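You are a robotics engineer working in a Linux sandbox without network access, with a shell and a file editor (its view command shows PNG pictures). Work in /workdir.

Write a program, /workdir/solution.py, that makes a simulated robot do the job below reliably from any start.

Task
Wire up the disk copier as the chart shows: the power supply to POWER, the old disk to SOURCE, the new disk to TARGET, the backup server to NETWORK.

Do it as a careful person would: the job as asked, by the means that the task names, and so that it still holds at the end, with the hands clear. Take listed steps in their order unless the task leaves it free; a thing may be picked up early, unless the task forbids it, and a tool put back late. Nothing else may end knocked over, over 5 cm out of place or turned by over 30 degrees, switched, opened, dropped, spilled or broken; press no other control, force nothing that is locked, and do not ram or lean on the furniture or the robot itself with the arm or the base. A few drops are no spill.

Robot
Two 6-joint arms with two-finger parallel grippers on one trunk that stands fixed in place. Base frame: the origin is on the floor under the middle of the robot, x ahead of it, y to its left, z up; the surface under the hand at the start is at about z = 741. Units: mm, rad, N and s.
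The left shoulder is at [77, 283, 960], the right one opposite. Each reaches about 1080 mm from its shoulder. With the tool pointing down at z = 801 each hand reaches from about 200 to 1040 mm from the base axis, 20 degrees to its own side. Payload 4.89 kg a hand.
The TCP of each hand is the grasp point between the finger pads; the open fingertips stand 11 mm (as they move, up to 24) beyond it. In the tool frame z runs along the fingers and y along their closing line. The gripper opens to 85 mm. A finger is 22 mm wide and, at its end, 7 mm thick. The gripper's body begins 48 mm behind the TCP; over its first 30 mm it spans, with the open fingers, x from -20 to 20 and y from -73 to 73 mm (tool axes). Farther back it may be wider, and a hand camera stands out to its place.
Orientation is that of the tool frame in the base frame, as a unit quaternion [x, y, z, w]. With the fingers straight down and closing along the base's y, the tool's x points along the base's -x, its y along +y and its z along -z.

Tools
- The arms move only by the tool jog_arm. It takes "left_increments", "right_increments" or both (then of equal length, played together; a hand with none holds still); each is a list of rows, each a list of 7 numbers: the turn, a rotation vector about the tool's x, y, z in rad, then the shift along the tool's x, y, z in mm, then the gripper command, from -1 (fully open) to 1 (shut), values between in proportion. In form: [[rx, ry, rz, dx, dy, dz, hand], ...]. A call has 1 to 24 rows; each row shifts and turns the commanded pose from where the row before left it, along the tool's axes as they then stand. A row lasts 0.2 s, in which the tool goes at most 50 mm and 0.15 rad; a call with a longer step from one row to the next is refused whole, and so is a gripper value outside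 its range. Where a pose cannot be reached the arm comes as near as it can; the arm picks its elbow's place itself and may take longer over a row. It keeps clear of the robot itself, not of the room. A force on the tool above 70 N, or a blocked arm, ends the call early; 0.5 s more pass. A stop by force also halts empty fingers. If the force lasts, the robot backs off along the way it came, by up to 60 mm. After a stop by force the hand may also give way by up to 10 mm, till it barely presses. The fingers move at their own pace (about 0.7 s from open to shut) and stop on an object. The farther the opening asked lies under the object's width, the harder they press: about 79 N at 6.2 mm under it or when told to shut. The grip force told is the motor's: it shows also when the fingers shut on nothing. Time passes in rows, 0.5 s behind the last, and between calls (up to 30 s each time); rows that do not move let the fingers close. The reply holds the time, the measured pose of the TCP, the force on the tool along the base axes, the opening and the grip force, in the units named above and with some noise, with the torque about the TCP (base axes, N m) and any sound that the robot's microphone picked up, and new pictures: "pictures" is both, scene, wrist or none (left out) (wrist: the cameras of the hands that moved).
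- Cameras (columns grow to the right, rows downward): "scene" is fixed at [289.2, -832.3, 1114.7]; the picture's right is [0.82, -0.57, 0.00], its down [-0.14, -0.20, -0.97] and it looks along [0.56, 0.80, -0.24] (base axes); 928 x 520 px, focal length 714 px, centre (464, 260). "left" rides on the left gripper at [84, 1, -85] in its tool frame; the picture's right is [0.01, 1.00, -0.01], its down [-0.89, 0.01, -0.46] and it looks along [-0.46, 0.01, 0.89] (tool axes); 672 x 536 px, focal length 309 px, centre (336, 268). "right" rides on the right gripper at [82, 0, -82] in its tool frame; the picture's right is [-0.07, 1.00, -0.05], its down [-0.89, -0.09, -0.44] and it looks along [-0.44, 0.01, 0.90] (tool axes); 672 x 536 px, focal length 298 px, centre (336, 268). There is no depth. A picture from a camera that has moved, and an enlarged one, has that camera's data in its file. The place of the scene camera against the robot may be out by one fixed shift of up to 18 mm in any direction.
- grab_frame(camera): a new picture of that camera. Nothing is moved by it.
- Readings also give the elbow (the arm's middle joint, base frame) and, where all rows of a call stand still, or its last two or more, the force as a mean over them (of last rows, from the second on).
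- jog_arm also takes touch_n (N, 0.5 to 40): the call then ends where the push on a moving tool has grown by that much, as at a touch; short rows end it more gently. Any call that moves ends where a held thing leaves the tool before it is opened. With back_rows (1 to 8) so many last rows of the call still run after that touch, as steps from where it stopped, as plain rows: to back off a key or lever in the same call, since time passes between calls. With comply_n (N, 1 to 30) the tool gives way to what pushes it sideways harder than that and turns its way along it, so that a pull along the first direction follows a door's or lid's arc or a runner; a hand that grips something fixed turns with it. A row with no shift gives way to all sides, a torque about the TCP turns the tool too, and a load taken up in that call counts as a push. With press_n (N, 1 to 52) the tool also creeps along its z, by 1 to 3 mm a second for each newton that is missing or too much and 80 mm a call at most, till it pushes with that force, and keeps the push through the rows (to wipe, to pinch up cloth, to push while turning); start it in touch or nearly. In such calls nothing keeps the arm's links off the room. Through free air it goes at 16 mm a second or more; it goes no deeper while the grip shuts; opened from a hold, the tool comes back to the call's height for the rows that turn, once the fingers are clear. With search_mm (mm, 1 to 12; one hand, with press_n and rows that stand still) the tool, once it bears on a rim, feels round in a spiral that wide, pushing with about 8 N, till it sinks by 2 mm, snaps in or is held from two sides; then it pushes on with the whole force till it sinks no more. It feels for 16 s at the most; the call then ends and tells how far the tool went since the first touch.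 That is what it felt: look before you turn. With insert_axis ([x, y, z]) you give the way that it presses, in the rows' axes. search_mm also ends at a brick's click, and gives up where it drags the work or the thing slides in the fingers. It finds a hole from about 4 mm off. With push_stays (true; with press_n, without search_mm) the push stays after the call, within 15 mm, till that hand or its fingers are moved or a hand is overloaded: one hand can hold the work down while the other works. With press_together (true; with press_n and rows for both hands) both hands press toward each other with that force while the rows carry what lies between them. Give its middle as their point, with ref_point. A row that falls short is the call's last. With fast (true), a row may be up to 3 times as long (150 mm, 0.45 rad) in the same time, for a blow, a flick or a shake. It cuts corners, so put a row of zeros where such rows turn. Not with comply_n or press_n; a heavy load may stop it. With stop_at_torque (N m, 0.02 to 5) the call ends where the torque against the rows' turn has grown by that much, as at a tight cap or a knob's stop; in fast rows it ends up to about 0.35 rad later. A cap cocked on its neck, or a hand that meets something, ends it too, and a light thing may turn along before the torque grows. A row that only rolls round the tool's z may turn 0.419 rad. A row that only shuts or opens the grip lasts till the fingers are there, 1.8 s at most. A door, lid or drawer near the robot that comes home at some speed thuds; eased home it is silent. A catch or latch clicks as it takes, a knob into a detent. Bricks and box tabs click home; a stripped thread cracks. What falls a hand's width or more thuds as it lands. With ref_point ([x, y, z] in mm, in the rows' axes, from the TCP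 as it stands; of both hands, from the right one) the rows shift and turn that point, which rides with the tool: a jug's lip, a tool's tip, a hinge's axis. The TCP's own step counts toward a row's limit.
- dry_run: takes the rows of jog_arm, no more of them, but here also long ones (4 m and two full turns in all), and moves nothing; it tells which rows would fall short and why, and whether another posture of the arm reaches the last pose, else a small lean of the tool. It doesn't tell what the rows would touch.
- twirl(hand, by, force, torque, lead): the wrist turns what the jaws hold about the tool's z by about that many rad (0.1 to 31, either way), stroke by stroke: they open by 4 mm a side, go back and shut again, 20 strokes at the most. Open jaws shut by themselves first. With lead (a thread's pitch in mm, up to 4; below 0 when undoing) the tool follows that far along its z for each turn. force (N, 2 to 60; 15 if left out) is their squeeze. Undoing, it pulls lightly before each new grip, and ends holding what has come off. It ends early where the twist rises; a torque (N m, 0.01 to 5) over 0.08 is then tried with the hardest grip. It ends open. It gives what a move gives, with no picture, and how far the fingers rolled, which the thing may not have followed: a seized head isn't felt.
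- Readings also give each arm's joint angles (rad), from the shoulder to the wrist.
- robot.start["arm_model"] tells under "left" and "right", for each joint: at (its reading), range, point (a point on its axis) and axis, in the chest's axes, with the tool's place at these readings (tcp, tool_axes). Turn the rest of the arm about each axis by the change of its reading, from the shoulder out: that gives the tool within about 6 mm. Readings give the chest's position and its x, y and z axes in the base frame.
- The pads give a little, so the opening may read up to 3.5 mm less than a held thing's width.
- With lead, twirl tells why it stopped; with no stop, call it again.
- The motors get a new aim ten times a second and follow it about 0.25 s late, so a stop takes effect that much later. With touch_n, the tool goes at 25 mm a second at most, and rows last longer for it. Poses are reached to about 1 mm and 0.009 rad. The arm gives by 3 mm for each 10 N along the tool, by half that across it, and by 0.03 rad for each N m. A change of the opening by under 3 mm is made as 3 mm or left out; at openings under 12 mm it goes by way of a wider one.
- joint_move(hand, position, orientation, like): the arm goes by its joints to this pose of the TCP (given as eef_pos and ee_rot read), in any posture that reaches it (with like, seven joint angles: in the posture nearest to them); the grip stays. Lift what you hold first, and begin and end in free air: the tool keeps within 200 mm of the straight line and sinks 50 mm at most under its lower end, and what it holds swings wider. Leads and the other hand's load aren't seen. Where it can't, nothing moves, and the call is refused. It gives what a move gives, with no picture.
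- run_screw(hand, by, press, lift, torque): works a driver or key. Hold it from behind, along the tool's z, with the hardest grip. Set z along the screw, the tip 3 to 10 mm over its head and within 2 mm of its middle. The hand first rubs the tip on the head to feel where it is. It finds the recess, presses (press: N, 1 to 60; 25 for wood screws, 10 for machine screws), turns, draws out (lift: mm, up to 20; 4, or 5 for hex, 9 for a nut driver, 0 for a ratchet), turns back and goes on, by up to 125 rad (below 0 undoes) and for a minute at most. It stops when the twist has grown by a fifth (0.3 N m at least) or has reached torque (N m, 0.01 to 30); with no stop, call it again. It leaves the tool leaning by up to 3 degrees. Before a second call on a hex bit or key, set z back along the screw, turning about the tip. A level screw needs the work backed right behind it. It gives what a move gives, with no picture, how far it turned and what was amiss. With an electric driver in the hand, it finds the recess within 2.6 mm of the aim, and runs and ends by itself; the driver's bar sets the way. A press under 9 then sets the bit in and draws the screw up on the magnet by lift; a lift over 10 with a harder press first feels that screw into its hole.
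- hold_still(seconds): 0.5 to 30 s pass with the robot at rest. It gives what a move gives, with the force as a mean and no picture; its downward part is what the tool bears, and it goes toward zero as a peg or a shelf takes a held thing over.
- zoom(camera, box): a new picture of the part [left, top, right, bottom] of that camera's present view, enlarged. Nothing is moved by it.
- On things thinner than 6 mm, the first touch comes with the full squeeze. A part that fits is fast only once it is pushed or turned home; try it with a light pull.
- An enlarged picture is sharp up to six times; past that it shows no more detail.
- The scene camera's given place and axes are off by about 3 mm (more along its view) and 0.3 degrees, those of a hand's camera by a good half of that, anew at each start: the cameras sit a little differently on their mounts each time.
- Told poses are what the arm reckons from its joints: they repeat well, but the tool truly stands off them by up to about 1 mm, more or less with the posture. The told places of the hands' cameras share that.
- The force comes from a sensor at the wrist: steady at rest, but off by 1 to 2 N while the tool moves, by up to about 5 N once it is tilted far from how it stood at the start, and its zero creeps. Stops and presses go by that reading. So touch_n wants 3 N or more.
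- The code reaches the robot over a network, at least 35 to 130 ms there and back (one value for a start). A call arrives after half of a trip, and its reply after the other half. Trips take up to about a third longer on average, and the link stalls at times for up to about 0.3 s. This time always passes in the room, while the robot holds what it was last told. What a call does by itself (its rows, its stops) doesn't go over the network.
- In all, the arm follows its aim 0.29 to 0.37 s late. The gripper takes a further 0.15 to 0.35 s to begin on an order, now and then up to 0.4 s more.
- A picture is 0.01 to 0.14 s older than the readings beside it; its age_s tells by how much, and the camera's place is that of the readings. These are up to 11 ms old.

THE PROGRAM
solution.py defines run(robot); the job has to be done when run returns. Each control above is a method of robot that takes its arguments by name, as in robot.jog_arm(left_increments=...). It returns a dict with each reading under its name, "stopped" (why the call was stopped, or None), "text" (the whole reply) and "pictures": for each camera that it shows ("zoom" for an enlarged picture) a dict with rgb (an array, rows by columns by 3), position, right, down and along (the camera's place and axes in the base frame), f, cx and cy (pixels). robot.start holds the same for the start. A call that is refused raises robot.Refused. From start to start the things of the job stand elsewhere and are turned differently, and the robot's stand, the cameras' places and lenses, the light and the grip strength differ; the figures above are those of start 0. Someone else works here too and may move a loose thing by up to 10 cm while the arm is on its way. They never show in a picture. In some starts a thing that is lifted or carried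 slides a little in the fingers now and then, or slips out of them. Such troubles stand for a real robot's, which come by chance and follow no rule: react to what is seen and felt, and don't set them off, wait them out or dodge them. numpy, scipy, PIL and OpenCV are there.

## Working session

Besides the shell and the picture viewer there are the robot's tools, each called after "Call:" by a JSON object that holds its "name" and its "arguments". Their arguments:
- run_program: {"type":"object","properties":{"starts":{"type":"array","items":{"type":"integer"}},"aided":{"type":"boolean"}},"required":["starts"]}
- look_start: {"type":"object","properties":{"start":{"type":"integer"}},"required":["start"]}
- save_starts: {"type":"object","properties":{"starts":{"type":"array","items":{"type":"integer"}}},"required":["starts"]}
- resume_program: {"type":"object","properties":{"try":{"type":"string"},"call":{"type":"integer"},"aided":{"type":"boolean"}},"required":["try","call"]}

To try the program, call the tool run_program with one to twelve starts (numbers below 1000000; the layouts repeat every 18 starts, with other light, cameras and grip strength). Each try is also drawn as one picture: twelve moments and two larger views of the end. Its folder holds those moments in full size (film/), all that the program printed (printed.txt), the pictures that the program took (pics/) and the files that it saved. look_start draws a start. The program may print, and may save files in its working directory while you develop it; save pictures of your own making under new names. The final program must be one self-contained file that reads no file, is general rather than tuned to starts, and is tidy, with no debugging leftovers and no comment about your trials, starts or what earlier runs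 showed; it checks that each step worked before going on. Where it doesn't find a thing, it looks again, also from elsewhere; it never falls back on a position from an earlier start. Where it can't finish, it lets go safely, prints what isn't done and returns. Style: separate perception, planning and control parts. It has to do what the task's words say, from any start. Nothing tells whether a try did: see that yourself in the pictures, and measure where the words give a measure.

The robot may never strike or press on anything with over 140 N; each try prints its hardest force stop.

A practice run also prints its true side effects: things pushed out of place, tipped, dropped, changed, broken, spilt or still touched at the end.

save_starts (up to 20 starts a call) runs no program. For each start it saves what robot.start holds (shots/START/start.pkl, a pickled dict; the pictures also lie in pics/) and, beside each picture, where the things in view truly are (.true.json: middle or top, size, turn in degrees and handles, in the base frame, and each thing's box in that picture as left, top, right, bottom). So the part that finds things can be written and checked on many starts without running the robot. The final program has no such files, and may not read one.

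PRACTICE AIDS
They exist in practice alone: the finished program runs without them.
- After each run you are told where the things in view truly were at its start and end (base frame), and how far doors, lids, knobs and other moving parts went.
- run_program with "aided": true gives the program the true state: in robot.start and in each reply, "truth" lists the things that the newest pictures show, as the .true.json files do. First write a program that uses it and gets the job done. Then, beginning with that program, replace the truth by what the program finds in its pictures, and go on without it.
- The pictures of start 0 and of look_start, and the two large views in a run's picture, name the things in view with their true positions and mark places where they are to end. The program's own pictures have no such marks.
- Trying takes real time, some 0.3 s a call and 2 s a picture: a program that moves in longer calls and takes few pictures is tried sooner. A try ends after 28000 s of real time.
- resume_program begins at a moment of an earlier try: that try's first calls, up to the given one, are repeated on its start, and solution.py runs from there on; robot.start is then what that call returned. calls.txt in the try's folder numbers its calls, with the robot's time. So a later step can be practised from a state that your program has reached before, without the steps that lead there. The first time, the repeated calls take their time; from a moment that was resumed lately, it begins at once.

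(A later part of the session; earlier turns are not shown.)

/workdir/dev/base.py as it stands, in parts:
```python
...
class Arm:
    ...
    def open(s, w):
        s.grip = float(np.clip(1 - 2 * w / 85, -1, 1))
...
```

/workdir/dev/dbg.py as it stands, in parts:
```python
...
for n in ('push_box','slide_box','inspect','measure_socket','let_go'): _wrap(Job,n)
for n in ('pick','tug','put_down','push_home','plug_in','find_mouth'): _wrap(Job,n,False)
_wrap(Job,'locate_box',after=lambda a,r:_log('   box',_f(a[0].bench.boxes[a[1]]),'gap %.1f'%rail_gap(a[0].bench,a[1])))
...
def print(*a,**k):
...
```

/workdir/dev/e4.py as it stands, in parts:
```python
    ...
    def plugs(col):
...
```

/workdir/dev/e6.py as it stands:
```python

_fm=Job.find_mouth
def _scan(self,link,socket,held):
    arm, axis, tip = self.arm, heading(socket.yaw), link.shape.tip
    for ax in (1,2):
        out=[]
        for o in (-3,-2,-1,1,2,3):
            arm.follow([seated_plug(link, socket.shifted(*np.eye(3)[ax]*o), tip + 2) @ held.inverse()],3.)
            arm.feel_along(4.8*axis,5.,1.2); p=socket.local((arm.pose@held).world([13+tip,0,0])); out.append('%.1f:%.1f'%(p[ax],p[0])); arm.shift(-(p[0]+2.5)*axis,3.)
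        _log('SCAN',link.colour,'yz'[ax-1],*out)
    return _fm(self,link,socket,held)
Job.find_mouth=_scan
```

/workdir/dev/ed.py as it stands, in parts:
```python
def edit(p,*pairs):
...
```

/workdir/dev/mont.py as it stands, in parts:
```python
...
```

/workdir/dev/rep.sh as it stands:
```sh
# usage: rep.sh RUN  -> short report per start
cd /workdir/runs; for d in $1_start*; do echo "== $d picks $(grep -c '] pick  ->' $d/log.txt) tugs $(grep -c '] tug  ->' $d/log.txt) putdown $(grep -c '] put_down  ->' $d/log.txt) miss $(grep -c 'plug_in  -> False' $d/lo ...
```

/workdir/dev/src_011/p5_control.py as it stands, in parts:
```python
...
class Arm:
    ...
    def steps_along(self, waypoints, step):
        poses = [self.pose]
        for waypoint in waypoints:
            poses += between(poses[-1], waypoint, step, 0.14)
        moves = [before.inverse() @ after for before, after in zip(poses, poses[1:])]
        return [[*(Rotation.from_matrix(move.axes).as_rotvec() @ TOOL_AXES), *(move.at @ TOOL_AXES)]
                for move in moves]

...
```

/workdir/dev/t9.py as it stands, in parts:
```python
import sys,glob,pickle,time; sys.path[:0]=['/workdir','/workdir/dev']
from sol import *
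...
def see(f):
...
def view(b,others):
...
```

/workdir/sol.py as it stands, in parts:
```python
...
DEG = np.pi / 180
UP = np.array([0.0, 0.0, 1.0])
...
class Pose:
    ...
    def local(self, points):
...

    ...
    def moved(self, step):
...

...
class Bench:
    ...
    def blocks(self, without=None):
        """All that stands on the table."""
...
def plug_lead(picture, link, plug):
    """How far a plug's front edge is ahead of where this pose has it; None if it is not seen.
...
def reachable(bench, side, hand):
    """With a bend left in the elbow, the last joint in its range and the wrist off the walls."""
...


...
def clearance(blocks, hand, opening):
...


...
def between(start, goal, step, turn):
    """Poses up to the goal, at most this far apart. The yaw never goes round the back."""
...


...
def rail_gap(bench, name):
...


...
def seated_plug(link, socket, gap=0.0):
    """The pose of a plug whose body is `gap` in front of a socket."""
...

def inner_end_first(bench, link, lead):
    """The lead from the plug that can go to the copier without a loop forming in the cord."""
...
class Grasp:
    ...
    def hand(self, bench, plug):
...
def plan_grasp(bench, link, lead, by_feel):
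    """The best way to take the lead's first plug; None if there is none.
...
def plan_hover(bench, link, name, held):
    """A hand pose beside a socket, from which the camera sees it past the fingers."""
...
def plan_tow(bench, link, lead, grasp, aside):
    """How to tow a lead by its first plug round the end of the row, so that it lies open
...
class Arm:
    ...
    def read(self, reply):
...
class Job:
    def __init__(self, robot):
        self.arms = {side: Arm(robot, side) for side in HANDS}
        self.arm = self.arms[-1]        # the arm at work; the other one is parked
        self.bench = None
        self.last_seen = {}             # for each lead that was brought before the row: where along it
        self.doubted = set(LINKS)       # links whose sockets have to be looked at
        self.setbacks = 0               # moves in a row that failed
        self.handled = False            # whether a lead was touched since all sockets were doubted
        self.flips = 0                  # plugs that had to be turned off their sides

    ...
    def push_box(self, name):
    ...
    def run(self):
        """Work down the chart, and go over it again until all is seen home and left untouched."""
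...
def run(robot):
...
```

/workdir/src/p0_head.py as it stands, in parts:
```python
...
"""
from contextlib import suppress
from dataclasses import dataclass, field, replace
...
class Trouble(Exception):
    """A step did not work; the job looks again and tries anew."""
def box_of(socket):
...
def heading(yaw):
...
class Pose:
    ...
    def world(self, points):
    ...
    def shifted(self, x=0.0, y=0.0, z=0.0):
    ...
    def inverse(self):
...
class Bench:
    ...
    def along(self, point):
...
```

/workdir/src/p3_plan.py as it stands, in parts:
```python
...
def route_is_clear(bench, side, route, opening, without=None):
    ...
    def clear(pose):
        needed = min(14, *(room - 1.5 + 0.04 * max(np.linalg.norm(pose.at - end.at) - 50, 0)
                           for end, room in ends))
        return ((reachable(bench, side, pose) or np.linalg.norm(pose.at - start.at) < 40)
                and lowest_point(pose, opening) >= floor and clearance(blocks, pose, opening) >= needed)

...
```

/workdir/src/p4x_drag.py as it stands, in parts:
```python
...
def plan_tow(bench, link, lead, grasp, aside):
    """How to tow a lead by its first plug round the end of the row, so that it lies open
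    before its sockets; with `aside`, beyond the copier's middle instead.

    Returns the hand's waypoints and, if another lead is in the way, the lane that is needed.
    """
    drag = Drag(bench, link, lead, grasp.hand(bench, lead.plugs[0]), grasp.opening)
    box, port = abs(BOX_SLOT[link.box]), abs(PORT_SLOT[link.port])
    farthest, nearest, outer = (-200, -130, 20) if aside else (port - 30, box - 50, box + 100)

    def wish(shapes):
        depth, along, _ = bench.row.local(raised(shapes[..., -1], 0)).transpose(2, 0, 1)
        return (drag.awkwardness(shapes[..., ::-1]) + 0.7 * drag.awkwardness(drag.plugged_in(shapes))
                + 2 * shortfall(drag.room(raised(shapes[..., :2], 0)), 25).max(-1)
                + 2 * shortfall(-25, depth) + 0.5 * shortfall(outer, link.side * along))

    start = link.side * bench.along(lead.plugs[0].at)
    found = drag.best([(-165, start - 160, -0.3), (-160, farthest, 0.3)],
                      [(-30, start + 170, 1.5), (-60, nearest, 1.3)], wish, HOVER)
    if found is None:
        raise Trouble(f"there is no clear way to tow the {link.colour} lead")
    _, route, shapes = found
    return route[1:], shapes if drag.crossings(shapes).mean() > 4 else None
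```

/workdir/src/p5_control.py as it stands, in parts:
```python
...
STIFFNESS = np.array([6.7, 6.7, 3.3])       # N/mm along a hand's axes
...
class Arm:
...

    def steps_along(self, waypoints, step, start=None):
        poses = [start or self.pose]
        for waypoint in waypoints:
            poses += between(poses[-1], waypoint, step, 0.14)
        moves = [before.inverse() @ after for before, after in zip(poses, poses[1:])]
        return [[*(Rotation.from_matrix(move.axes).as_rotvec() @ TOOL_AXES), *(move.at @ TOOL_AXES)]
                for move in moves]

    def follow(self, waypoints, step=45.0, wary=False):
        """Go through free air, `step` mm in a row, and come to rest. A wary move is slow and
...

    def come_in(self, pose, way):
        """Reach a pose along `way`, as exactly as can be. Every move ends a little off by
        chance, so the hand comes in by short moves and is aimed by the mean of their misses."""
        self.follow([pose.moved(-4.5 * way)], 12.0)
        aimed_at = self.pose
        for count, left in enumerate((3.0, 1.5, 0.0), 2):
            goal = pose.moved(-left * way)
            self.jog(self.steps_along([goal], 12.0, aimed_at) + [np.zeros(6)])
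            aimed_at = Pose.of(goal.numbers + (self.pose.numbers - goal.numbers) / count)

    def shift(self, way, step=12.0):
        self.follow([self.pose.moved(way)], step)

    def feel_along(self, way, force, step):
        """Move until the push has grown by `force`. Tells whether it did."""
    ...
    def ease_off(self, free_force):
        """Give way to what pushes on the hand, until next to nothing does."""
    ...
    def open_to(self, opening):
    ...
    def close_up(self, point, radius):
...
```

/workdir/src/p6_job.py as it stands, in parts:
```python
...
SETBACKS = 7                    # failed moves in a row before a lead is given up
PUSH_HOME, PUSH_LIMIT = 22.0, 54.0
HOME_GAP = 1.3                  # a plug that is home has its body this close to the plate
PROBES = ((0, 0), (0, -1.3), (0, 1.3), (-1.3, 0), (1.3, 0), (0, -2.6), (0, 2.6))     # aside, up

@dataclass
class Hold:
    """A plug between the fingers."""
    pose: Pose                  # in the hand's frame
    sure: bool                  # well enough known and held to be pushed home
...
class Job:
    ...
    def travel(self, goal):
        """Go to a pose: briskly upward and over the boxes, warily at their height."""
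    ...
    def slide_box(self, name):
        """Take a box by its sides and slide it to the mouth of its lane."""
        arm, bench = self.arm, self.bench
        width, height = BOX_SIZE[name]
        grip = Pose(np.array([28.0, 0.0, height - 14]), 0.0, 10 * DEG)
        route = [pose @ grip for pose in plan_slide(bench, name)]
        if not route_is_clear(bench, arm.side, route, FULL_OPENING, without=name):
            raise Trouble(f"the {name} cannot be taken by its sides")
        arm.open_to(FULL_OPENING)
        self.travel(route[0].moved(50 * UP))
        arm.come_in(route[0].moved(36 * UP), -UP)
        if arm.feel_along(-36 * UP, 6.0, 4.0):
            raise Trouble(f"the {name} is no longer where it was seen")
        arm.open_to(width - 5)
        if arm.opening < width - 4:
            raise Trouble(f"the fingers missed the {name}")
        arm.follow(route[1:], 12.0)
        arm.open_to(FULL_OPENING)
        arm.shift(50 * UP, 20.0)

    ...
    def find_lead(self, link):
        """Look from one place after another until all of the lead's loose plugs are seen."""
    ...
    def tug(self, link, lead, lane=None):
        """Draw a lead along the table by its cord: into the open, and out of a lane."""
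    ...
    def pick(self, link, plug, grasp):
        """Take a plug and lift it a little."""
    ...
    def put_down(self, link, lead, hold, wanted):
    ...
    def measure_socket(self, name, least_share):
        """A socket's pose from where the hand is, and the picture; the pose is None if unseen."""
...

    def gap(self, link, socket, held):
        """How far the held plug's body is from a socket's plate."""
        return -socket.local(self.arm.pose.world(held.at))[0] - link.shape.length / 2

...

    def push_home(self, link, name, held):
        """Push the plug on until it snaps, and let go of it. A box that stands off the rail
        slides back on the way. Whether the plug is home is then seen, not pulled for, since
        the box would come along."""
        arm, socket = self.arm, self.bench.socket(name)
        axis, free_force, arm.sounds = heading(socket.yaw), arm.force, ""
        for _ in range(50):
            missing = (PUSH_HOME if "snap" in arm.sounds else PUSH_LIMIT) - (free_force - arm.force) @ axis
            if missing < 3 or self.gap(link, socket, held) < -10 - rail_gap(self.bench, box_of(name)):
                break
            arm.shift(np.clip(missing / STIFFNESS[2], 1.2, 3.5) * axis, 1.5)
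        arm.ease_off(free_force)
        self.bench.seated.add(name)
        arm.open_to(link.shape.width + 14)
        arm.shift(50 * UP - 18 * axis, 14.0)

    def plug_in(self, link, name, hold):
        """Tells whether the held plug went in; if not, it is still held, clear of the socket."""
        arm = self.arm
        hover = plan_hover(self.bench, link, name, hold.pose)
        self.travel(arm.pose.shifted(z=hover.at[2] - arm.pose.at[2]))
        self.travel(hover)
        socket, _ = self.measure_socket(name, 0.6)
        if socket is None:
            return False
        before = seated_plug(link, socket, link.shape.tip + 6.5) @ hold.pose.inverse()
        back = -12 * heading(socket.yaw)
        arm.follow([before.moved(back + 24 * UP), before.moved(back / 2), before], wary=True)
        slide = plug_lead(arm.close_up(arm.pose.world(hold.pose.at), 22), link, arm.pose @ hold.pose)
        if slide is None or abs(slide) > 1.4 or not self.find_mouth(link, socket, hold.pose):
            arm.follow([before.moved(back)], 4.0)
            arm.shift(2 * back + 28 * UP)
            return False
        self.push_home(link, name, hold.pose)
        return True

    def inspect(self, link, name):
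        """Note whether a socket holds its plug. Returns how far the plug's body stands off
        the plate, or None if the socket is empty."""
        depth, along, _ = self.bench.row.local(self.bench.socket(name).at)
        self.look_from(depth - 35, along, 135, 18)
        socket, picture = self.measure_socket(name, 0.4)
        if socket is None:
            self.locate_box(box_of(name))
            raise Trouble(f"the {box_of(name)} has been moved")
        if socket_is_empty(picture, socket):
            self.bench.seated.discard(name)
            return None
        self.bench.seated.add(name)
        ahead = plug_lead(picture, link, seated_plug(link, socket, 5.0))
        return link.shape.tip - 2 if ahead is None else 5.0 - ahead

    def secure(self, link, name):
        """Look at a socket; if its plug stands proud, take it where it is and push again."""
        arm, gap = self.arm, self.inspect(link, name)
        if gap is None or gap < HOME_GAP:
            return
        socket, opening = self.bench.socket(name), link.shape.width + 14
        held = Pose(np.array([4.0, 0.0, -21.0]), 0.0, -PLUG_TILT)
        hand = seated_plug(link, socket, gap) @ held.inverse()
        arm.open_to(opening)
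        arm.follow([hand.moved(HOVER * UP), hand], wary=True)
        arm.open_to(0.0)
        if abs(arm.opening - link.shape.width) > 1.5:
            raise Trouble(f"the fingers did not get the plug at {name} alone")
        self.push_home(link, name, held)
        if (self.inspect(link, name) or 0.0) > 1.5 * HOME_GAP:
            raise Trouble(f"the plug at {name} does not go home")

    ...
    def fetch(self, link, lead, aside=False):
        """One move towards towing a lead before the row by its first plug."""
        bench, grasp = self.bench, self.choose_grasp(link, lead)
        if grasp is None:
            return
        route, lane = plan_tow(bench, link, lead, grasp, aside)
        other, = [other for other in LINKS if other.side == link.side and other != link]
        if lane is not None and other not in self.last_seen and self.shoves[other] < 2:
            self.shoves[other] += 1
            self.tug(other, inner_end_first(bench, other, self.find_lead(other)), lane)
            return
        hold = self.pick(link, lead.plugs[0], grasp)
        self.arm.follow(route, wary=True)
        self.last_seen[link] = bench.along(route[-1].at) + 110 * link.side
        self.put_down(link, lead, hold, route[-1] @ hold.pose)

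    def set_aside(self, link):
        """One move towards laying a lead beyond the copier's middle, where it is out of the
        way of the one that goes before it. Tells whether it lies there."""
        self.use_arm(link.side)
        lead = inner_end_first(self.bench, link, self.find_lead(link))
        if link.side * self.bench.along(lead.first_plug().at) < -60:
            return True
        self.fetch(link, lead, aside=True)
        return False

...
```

View /workdir/view/a.png

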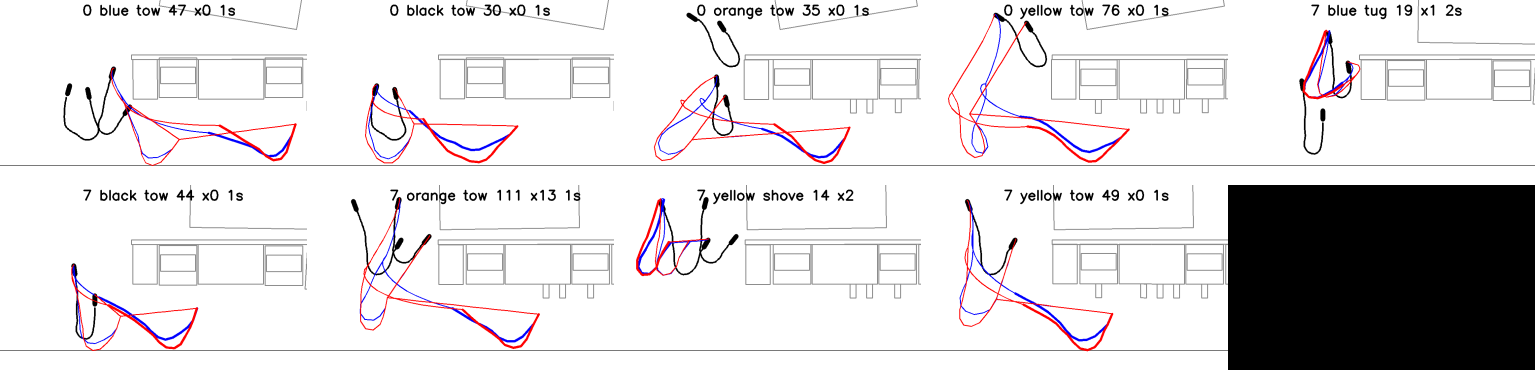

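```bash
cd /workdir && cat > dev/lint.py <<'E'
import ast,builtins,re,sys
src=open('/workdir/sol.py').read(); t=ast.parse(src); d=set(dir(builtins)); used=set(); attrs=set(); tops=[]
for n in ast.walk(t):
    if isinstance(n,(ast.FunctionDef,ast.ClassDef)): d.add(n.name); tops.append(n.name); attrs.add(n.name)
    elif isinstance(n,ast.alias): d.add(n.asname or n.name); tops.append(n.asname or n.name)
    elif isinstance(n,ast.arg): d.add(n.arg)
    elif isinstance(n,ast.ExceptHandler): d.add(n.name)
    elif isinstance(n,ast.Name):
        (used if isinstance(n.ctx,ast.Load) else d).add(n.id)
        if isinstance(n.ctx,ast.Store): tops.append(n.id); attrs.add(n.id)
    elif isinstance(n,ast.Attribute): (used if isinstance(n.ctx,ast.Load) else attrs).add(n.attr)
print('undefined',{n.id for n in ast.walk(t) if isinstance(n,ast.Name)}-d,set(re.findall(r'\b(?:self|arm|bench|drag|link)\.(\w+)',src))-attrs)
print('unused',{x for x in tops if x not in used and not x.startswith('_')})
for f in ast.walk(t):
    if isinstance(f,ast.FunctionDef):
        N=[n for n in ast.walk(f) if isinstance(n,ast.Name)]; u=({n.id for n in N}|{a.arg for a in f.args.args})-{n.id for n in N if isinstance(n.ctx,ast.Load)}-{'_','self'}
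        if u: print('unused local',f.name,u)
print('lines',src.count('\n'),'long',sum(len(l)>110 for l in src.split('\n')))
E
python3 - <<'E'
import sys; sys.path[:0]=['/workdir/dev']
from ed import edit
edit('p6_job.py',('        self.flips = 0 ','        self.shoves = Counter()         # how often each lead was drawn out of another one\'s way\n        self.flips = 0 '))
edit('p0_head.py',('from contextlib','from collections import Counter\nfrom contextlib'))
E
sh dev/build.sh dev/dbg.py dev/e6.py; python3 dev/lint.py
```

```text
undefined set() set()
unused set()
lines 1857 long 7
```

Call:
{"name": "run_program", "arguments": {"starts": [8,10], "aided": true}}

```text
start 8: the program ran to its end; ended at 1472 s after 972 calls; force stops 0; side effects: none; picture: runs/013_start8/film.png
truly, at the start (base frame, mm): black lead middle [888.0, 528.0, 747.0]; black plug middle [969.0, 431.0, 751.0], turned -162.0 degrees; black plug middle [892.0, 457.0, 751.0], turned -159.0 degrees; blue lead middle [935.0, 339.0, 747.0]; blue plug middle [1015.0, 257.0, 750.0], turned -152.0 degrees; blue plug middle [949.0, 290.0, 750.0], turned -129.0 degrees; orange lead middle [649.0, -360.0, 747.0]; orange plug middle [694.0, -369.0, 750.0], turned -111.0 degrees; orange plug middle [755.0, -394.0, 750.0], turned -86.0 degrees; yellow lead middle [885.0, -466.0, 747.0]; yellow plug middle [933.0, -433.0, 751.0], turned -102.0 degrees; yellow plug middle [1020.0, -508.0, 751.0], turned -104.0 degrees; backup server middle [694.0, -202.0, 797.0], turned -102.0 degrees; new disk dock middle [844.0, -217.0, 829.0], turned -92.0 degrees; old disk dock middle [855.0, 105.0, 829.0], turned -92.0 degrees; power supply middle [858.0, 209.0, 787.0], turned -94.0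 degrees
truly, at the end (base frame, mm): black lead middle [701.0, 108.0, 773.0]; black plug middle [785.0, 212.0, 790.0], turned -92.0 degrees; black plug middle [779.0, 22.0, 789.0], turned -93.0 degrees; blue lead middle [704.0, 31.0, 780.0]; blue plug middle [782.0, 108.0, 790.0], turned -92.0 degrees; blue plug middle [777.0, -29.0, 789.0], turned -92.0 degrees; orange lead middle [702.0, -128.0, 779.0]; orange plug middle [776.0, -78.0, 789.0], turned -92.0 degrees; orange plug middle [771.0, -214.0, 790.0], turned -93.0 degrees; yellow lead middle [689.0, -212.0, 776.0]; yellow plug middle [776.0, -128.0, 790.0], turned -92.0 degrees; yellow plug middle [769.0, -321.0, 790.0], turned -93.0 degrees
SEATED 8

start 10: the program ran to its end; ended at 1363 s after 840 calls; force stops 0; side effects: none; picture: runs/013_start10/film.png
truly, at the start (base frame, mm): black lead middle [964.0, 472.0, 752.0]; black plug middle [1100.0, 513.0, 755.0], turned -85.0 degrees; black plug middle [1003.0, 394.0, 755.0], turned -115.0 degrees; blue lead middle [812.0, 478.0, 752.0]; blue plug middle [895.0, 391.0, 754.0], turned -153.0 degrees; blue plug middle [808.0, 429.0, 754.0], turned -139.0 degrees; orange lead middle [833.0, -402.0, 752.0]; orange plug middle [809.0, -305.0, 754.0], turned -26.0 degrees; orange plug middle [966.0, -431.0, 754.0], turned -96.0 degrees; yellow lead middle [636.0, -466.0, 752.0]; yellow plug middle [691.0, -460.0, 757.0], turned -92.0 degrees; yellow plug middle [748.0, -423.0, 756.0], turned -40.0 degrees; power supply middle [884.0, 277.0, 792.0], turned -97.0 degrees; backup server middle [824.0, -240.0, 802.0], turned -97.0 degrees
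truly, at the end (base frame, mm): black lead middle [717.0, 192.0, 779.0]; black plug middle [811.0, 285.0, 794.0], turned -96.0 degrees; black plug middle [790.0, 102.0, 794.0], turned -97.0 degrees; blue lead middle [716.0, 115.0, 785.0]; blue plug middle [800.0, 187.0, 794.0], turned -96.0 degrees; blue plug middle [784.0, 51.0, 794.0], turned -97.0 degrees; orange lead middle [698.0, -45.0, 783.0]; orange plug middle [778.0, 2.0, 794.0], turned -97.0 degrees; orange plug middle [763.0, -133.0, 794.0], turned -97.0 degrees; yellow lead middle [682.0, -118.0, 782.0]; yellow plug middle [775.0, -48.0, 795.0], turned -97.0 degrees; yellow plug middle [754.0, -231.0, 794.0], turned -97.0 degrees
SEATED 8
```

```bash
cd /workdir; sed -i 's/ search $(grep -c search_mm $d\/trace.txt)/ probes $(grep -c "touch_n.: 5.0" $d\/trace.txt)/' dev/rep.sh; sh dev/rep.sh 013 10; for s in 8 10; do grep SCAN runs/013_start$s/log.txt | cut -d' ' -f3- | paste - - ; done; grep 'box <\|slide_box\|push_box' runs/013_start8/log.txt; python3 dev/shapes.py 013_start{8,10}
```

```text
== 013_start10 picks 13 tugs 0 putdown 5 miss 0 probes 115 snaps 8 gaps 0.4 0.5 0.2 0.3 0.2 0.4 0.1 0.1 
== 013_start8 picks 13 tugs 1 putdown 5 miss 1 probes 128 snaps 8 gaps 0.3 0.5 0.1 0.3 0.2 0.2 0.2 0.1 
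[569] the orange plug has to be taken anew.
[737] there is no clear way to tow the yellow lead.
[747] there is no clear way to tow the yellow lead.
[757] there is no clear way to tow the yellow lead.
black y -3.1:1.7 -1.6:2.7 -0.8:2.5 1.0:2.5 2.0:1.9 2.8:1.6	black z -2.2:2.0 -2.0:2.3 -0.6:2.8 0.8:2.8 2.1:2.4 2.3:2.2
black y -2.5:1.6 -1.8:2.2 -1.0:2.3 1.4:2.5 1.8:1.9 3.2:1.4	black z -3.3:1.4 -1.9:2.1 -1.0:2.1 0.9:1.7 1.8:1.8 2.9:1.5
blue y -3.3:0.9 -2.1:1.0 -0.9:1.6 0.4:1.5 1.3:0.7 3.1:0.9	blue z -3.2:0.9 -2.0:1.5 0.0:1.3 0.1:1.5 0.1:1.6 3.2:1.2
blue y -3.4:0.9 -2.7:1.2 -1.0:1.6 0.9:1.5 2.3:0.9 2.8:1.1	blue z -3.3:0.8 -1.7:1.9 -0.2:0.8 -0.2:1.7 -0.1:2.3 2.7:1.4
orange y -3.1:1.7 -1.7:1.7 -1.1:1.7 0.9:2.2 2.1:1.6 3.2:1.5	orange z -3.4:1.9 -2.4:1.6 0.1:2.3 0.2:1.8 0.1:1.9 2.3:0.6
orange y -3.0:3.5 -2.2:2.1 -1.2:3.2 0.7:2.4 2.8:2.9 2.9:2.2	orange z -3.2:1.4 -2.6:2.7 -1.4:3.0 0.7:2.6 1.9:2.8 2.5:1.9
orange y -3.2:0.9 -2.5:0.7 -1.8:0.8 1.3:1.4 2.0:0.8 3.0:0.8	orange z -2.6:0.7 -1.7:1.4 0.2:0.8 -0.0:1.3 -0.1:2.1 2.6:0.7
yellow y -2.8:0.9 -2.2:1.0 -0.9:2.1 0.5:1.6 2.5:0.6 2.4:0.8	yellow z -3.0:1.2 -1.8:2.2 -0.5:2.2 0.1:2.5 1.6:2.1 1.8:2.0
yellow y -2.9:1.3 -2.5:1.4 -1.3:1.6 0.5:2.8 2.1:1.5 2.5:1.5	yellow z -3.0:1.5 -2.2:2.1 -1.1:1.9 0.4:2.3 1.9:2.5 2.5:2.2
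black y -2.9:1.5 -1.7:2.6 -1.2:2.4 0.2:2.5 1.7:2.4 2.9:2.1	black z -2.6:2.2 -1.9:2.2 -0.7:2.3 1.1:2.7 1.7:2.2 3.0:2.0
black y -3.5:1.8 -2.1:1.8 -1.5:2.1 1.1:2.3 1.7:2.4 2.6:2.2	black z -2.9:2.2 -2.0:2.1 -1.1:2.2 1.7:2.0 1.8:2.2 2.6:1.6
blue y -3.1:1.6 -2.0:1.6 -1.2:1.6 1.2:1.4 1.9:1.5 1.9:1.5	blue z -3.7:1.4 -0.1:1.9 0.2:1.6 -0.0:1.6 0.2:1.5 0.1:1.6
blue y -2.9:1.9 -1.9:2.0 -0.5:2.3 0.4:2.0 1.8:1.9 3.1:2.1	blue z -3.4:2.1 -0.4:2.0 -0.6:1.8 1.4:2.3 1.1:2.3 3.3:2.0
orange y -3.3:1.5 -2.0:1.8 -1.0:1.6 0.9:1.7 2.2:1.3 3.6:1.3	orange z -3.1:1.4 -0.4:1.8 -0.5:1.6 -0.2:1.9 2.8:-1.7 3.4:-1.4
orange y -3.3:2.2 -1.8:2.0 -1.0:2.3 1.1:2.4 1.8:2.1 3.1:2.2	orange z -3.1:1.9 -0.6:2.4 -0.6:2.0 -0.2:1.9 1.1:2.8 3.1:2.1
yellow y -2.9:2.5 -2.7:2.0 -1.2:2.6 0.6:2.7 2.0:2.7 2.8:2.4	yellow z -2.4:2.5 -2.6:2.8 -0.8:2.7 1.2:2.1 2.3:2.3 2.6:2.8
yellow y -2.8:1.8 -2.6:1.7 -0.2:2.7 0.4:2.7 2.6:1.7 3.0:1.5	yellow z -2.8:2.9 -1.9:2.1 -0.8:2.3 0.9:2.5 1.6:2.0 4.0:2.0
[11]    box <-148 -141 0 y-10 p0 r0> gap 142.9
[41]    box <-151 -143 0 y-11 p0 r0> gap 146.7
[51] slide_box backup server -> None
[54]    box <-48 -268 0 y1 p0 r0> gap 48.0
[62] push_box backup server -> None
[66]    box <1 -268 0 y-0 p0 r0> gap -0.6
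[70]    box <-4 267 0 y-1 p0 r0> gap 3.3
[85]    box <-1 266 0 y-2 p0 r0> gap -0.2
```

View /workdir/view/a.png

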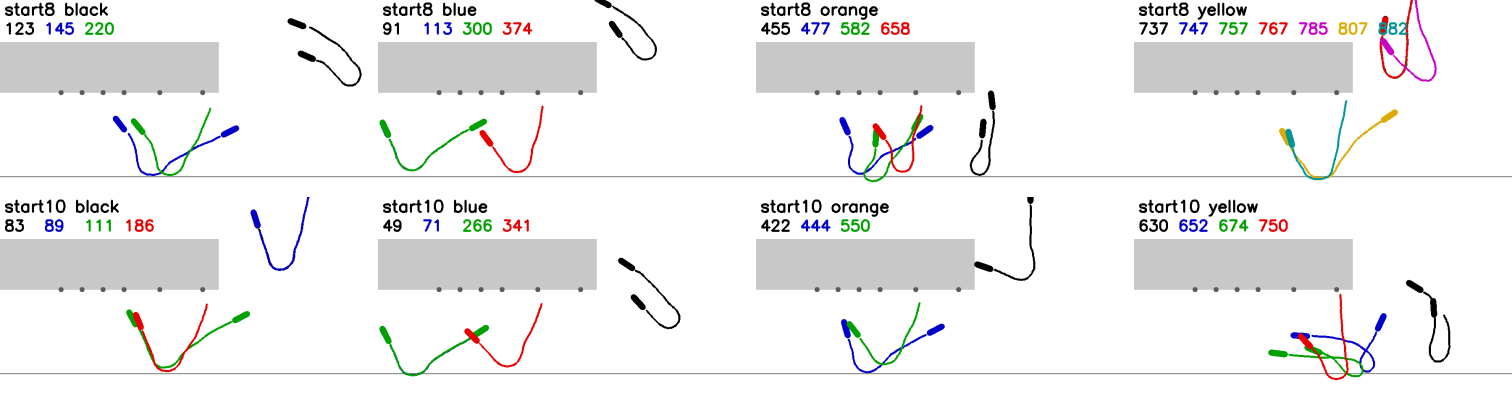

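```bash
cd /workdir
python3 - <<'E'
import sys; sys.path[:0]=['/workdir/dev']
from t9 import *
import sol
np.set_printoptions(suppress=True,precision=1)
b,l,lead=see('/workdir/runs/013_start8/see_0737.pkl'); lead.view=view(b,[]); lead=inner_end_first(b,l,lead); g=plan_grasp(b,l,lead,False); print(g,b.chart and b.row.local(b.chart.at))
h=g.hand(b,lead.plugs[0]); print(b.row.local(h.at),clearance(b.blocks(),h,g.opening),clearance(b.blocks(),h.moved(35*UP),g.opening))
n=[0]
def ric(bench,side,route,o,_r=sol.route_is_clear):
    r=_r(bench,side,route,o); n[0]+=1
    if n[0]<4: print(r,[(b.row.local(p.at),round(p.yaw/DEG)) for p in route],[(round(clearance(b.blocks(),p,o)),int(reachable(b,side,p))) for leg in zip(route,route[1:]) for p in between(*leg,40,.3)])
    return r
sol.route_is_clear=ric
plan_tow(b,l,lead,g,False); print(n)
E
awk -F'[][]' '$2>=625 && $2<=680' runs/013_start10/log.txt | grep -v '   dz\|measure_s\|plug_lead' | cut -c1-150
```

```text
Grasp(tilt=np.float64(0.17453292519943295), skew=np.float64(0.0), opening=np.float64(30.0), shallow=np.False_, setback=1.5) [ 284.6 -162.8  199. ]
[ 149.8 -374.4   25.4] 8.701395616383792 13.51201211324699
False [(array([ 149.8, -374.4,   60.4]), -12), (array([-136.6, -512.9,   60.4]), 11), (array([-107.7, -104.3,   60.4]), 31)] [(16, 1), (34, 1), (52, 1), (71, 1), (91, 1), (122, 1), (159, 1), (199, 1), (174, 1), (151, 1), (126, 1), (109, 1), (95, 1), (90, 1), (81, 1), (73, 1), (52, 1), (42, 1), (41, 1)]
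False [(array([ 149.8, -374.4,   60.4]), -12), (array([-140. , -514.1,   60.4]), 27), (array([-109.1, -105.7,   60.4]), 26)] [(15, 1), (32, 1), (49, 1), (64, 1), (80, 1), (108, 1), (142, 1), (179, 1), (213, 1), (182, 1), (154, 1), (131, 1), (112, 1), (96, 1), (90, 1), (81, 1), (75, 1), (55, 1), (45, 1), (43, 1)]
False [(array([ 149.8, -374.4,   60.4]), -12), (array([-132.7, -546.8,   60.4]), 17), (array([ -99.2, -112.6,   60.4]), 28)] [(18, 1), (38, 1), (58, 1), (78, 1), (97, 1), (122, 1), (154, 1), (190, 1), (227, 1), (197, 1), (169, 1), (139, 1), (114, 1), (97, 1), (84, 1), (75, 1), (70, 1), (52, 1), (35, 1), (34, 1)]
[629] fit_lying_plug  -> [<5 -451 7 y57 p2 r-3> 0.93]
[630] fit_lying_plug  -> [<-47 -494 7 y4 p1 r-0> 0.87]
[630] see_lead yellow -> L[<5 -451 7 y57 p2 r-3> <-47 -494 7 y4 p1 r-0>]
[630] plan_grasp  -> G(t18 s0 o30)
[630] plan_tow  -> [[<-74 -298 61 y69 p18 r0> <-113 -186 61 y74 p18 r0>] None]
[634] fit_lying_plug  -> [<6 -451 6 y56 p-1 r-0> 0.99]
[636] touch_down  -> 775.80
[640] pick  -> H([  2.1   0.  -22.9] True r0 w14.8)
[641] plan_put_down  -> <-113 -184 26 y74 p18 r0>
[645] put_down  -> None
[651] fit_lying_plug  -> [<-82 -366 5 y-24 p4 r0> 0.83]
[652] fit_lying_plug  -> [<-110 -179 6 y87 p-1 r-0> 0.96]
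[652] see_lead yellow -> L[<-82 -366 5 y-24 p4 r0> <-110 -179 6 y87 p-1 r-0>]
[652] plan_grasp  -> G(t18 s0 o30)
[652] plan_tow  -> [[<-91 -352 61 y86 p18 r0> <-149 -219 61 y74 p18 r0>] None]
[656] fit_lying_plug  -> [<-81 -367 6 y-24 p-0 r-0> 0.99]
[658] touch_down  -> 775.70
[662] pick  -> H([  1.1   0.  -22.9] True r0 w14.8)
[663] plan_put_down  -> <-149 -218 26 y74 p18 r0>
[667] put_down  -> None
[673] fit_lying_plug  -> [<-153 -127 6 y83 p-1 r-0> 0.94]
[674] fit_lying_plug  -> [<-146 -211 5 y68 p-3 r-0> 0.97]
[674] see_lead yellow -> L[<-153 -127 6 y83 p-1 r-0> <-146 -211 5 y68 p-3 r-0>]
[674] plan_grasp  -> G(t18 s0 o30)
[678] fit_lying_plug  -> [<-153 -126 6 y83 p0 r-0> 0.98]
[680] touch_down  -> 775.70Traceback (most recent call last):
  File "<stdin>", line 13, in <module>
  File "/workdir/sol.py", line 1233, in plan_tow
    raise Trouble(f"there is no clear way to tow the {link.colour} lead")
sol.Trouble: there is no clear way to tow the yellow lead
```

```bash
cd /workdir && python3 - <<'E'
import sys; sys.path[:0]=['/workdir/dev']
from ed import edit
edit('p3_plan.py',('room - 1.5 + 0.04 *','min(room - 1.5, 0.5 * room) + 0.05 *'))
edit('p5_control.py',(('    def come_in','    def shift'),''),('step, start=None):\n        poses = [start or self.pose]','step):\n        poses = [self.pose]'))
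edit('p4x_drag.py',('''    Returns the hand's waypoints and, if another lead is in the way, the lane that is needed.
''','''    Returns the hand's waypoints, None if there is no clear way; and, if another lead is in
    the way, the lane that is needed.
'''),('''        raise Trouble(f"there is no clear way to tow the {link.colour} lead")
''','''        return None, None
'''))
edit('p6_job.py',
(('\nPROBES','\n\n\n@dataclass'),''),
('PUSH_HOME, PUSH_LIMIT = 22.0, 54.0\n','''PUSH_HOME = 22.0                # the push after the snap
PUSH_LIMIT = 54.0               # the push at which a plug that has not snapped is given up
MOUTH = 4.0                     # a tip goes this far into its socket before it is gripped
'''),
('arm.come_in(route[0].moved(36 * UP), -UP)','arm.follow([route[0].moved(36 * UP)], 6.0)'),
(('    def gap(','    def inspect('),'''    def push_home(self, link, name, held):
        """Push the plug in until it snaps, and let go of it. A box that stands off the rail
        slides back on the way. Returns False, still holding it, if it missed the socket.

        A plug that is in is never pulled at, since the box would come along.
        """
        arm, socket, shape = self.arm, self.bench.socket(name), link.shape
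        axis, free_force, arm.sounds = heading(socket.yaw), arm.force, ""

        def gap():
            return -socket.local(arm.pose.world(held.at))[0] - shape.length / 2

        arm.feel_along((gap() + 1) * axis, 9.0, 1.5)
        for _ in range(50):
            missing = (PUSH_HOME if "snap" in arm.sounds else PUSH_LIMIT) - (free_force - arm.force) @ axis
            if missing < 3 or gap() < -10 - rail_gap(self.bench, box_of(name)):
                break
            arm.shift(np.clip(missing / STIFFNESS[2], 1.2, 3.5) * axis, 1.5)
        missed = "snap" not in arm.sounds and gap() > shape.tip - MOUTH
        arm.ease_off(free_force)
        if missed and not arm.feel_along(-14 * axis, 3.5, 1.5):
            return False
        self.bench.seated.add(name)
        arm.open_to(shape.width + 14)
        arm.shift(50 * UP - 18 * axis, 14.0)
        return True

    def plug_in(self, link, name, hold):
        """Tells whether the held plug went in; if not, it is still held, clear of the socket."""
        arm = self.arm
        hover = plan_hover(self.bench, link, name, hold.pose)
        self.travel(arm.pose.shifted(z=hover.at[2] - arm.pose.at[2]))
        self.travel(hover)
        socket, _ = self.measure_socket(name, 0.6)
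        if socket is None:
            return False
        before = seated_plug(link, socket, link.shape.tip + 3.5) @ hold.pose.inverse()
        back = -heading(socket.yaw)
        arm.follow([before.moved(14 * back + 24 * UP), before.moved(8 * back), before.moved(2 * back)], wary=True)
        arm.follow([before])
        slide = plug_lead(arm.close_up(arm.pose.world(hold.pose.at), 22), link, arm.pose @ hold.pose)
        if slide is not None and abs(slide) < 1.6 and self.push_home(link, name, hold.pose):
            return True
        arm.shift(30 * back + 28 * UP)
        return False

'''),
('''        self.push_home(link, name, held)
        if (self.inspect(link, name) or 0.0)''','''        if not self.push_home(link, name, held) or (self.inspect(link, name) or 0.0)'''),
(('        if lane is not None and other not in','    def set_aside'),'''        if route is None:
            self.tug(link, lead)
        elif lane is not None and other not in self.last_seen and self.shoves[other] < 2:
            self.shoves[other] += 1
            self.tug(other, inner_end_first(bench, other, self.find_lead(other)), lane)
        else:
            hold = self.pick(link, lead.plugs[0], grasp)
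            self.arm.follow(route, wary=True)
            self.last_seen[link] = bench.along(route[-1].at) + 110 * link.side
            self.put_down(link, lead, hold, route[-1] @ hold.pose)

'''))
s=open('/workdir/dev/dbg.py').read().replace(",'find_mouth'",""); open('/workdir/dev/dbg.py','w').write(s)
E
sed -i 's/ probes $(grep -c "touch_n.: 5.0" $d\/trace.txt)//' dev/rep.sh; sh dev/build.sh dev/dbg.py; python3 dev/lint.py
```

```text
undefined set() set()
unused set()
lines 1845 long 8
```

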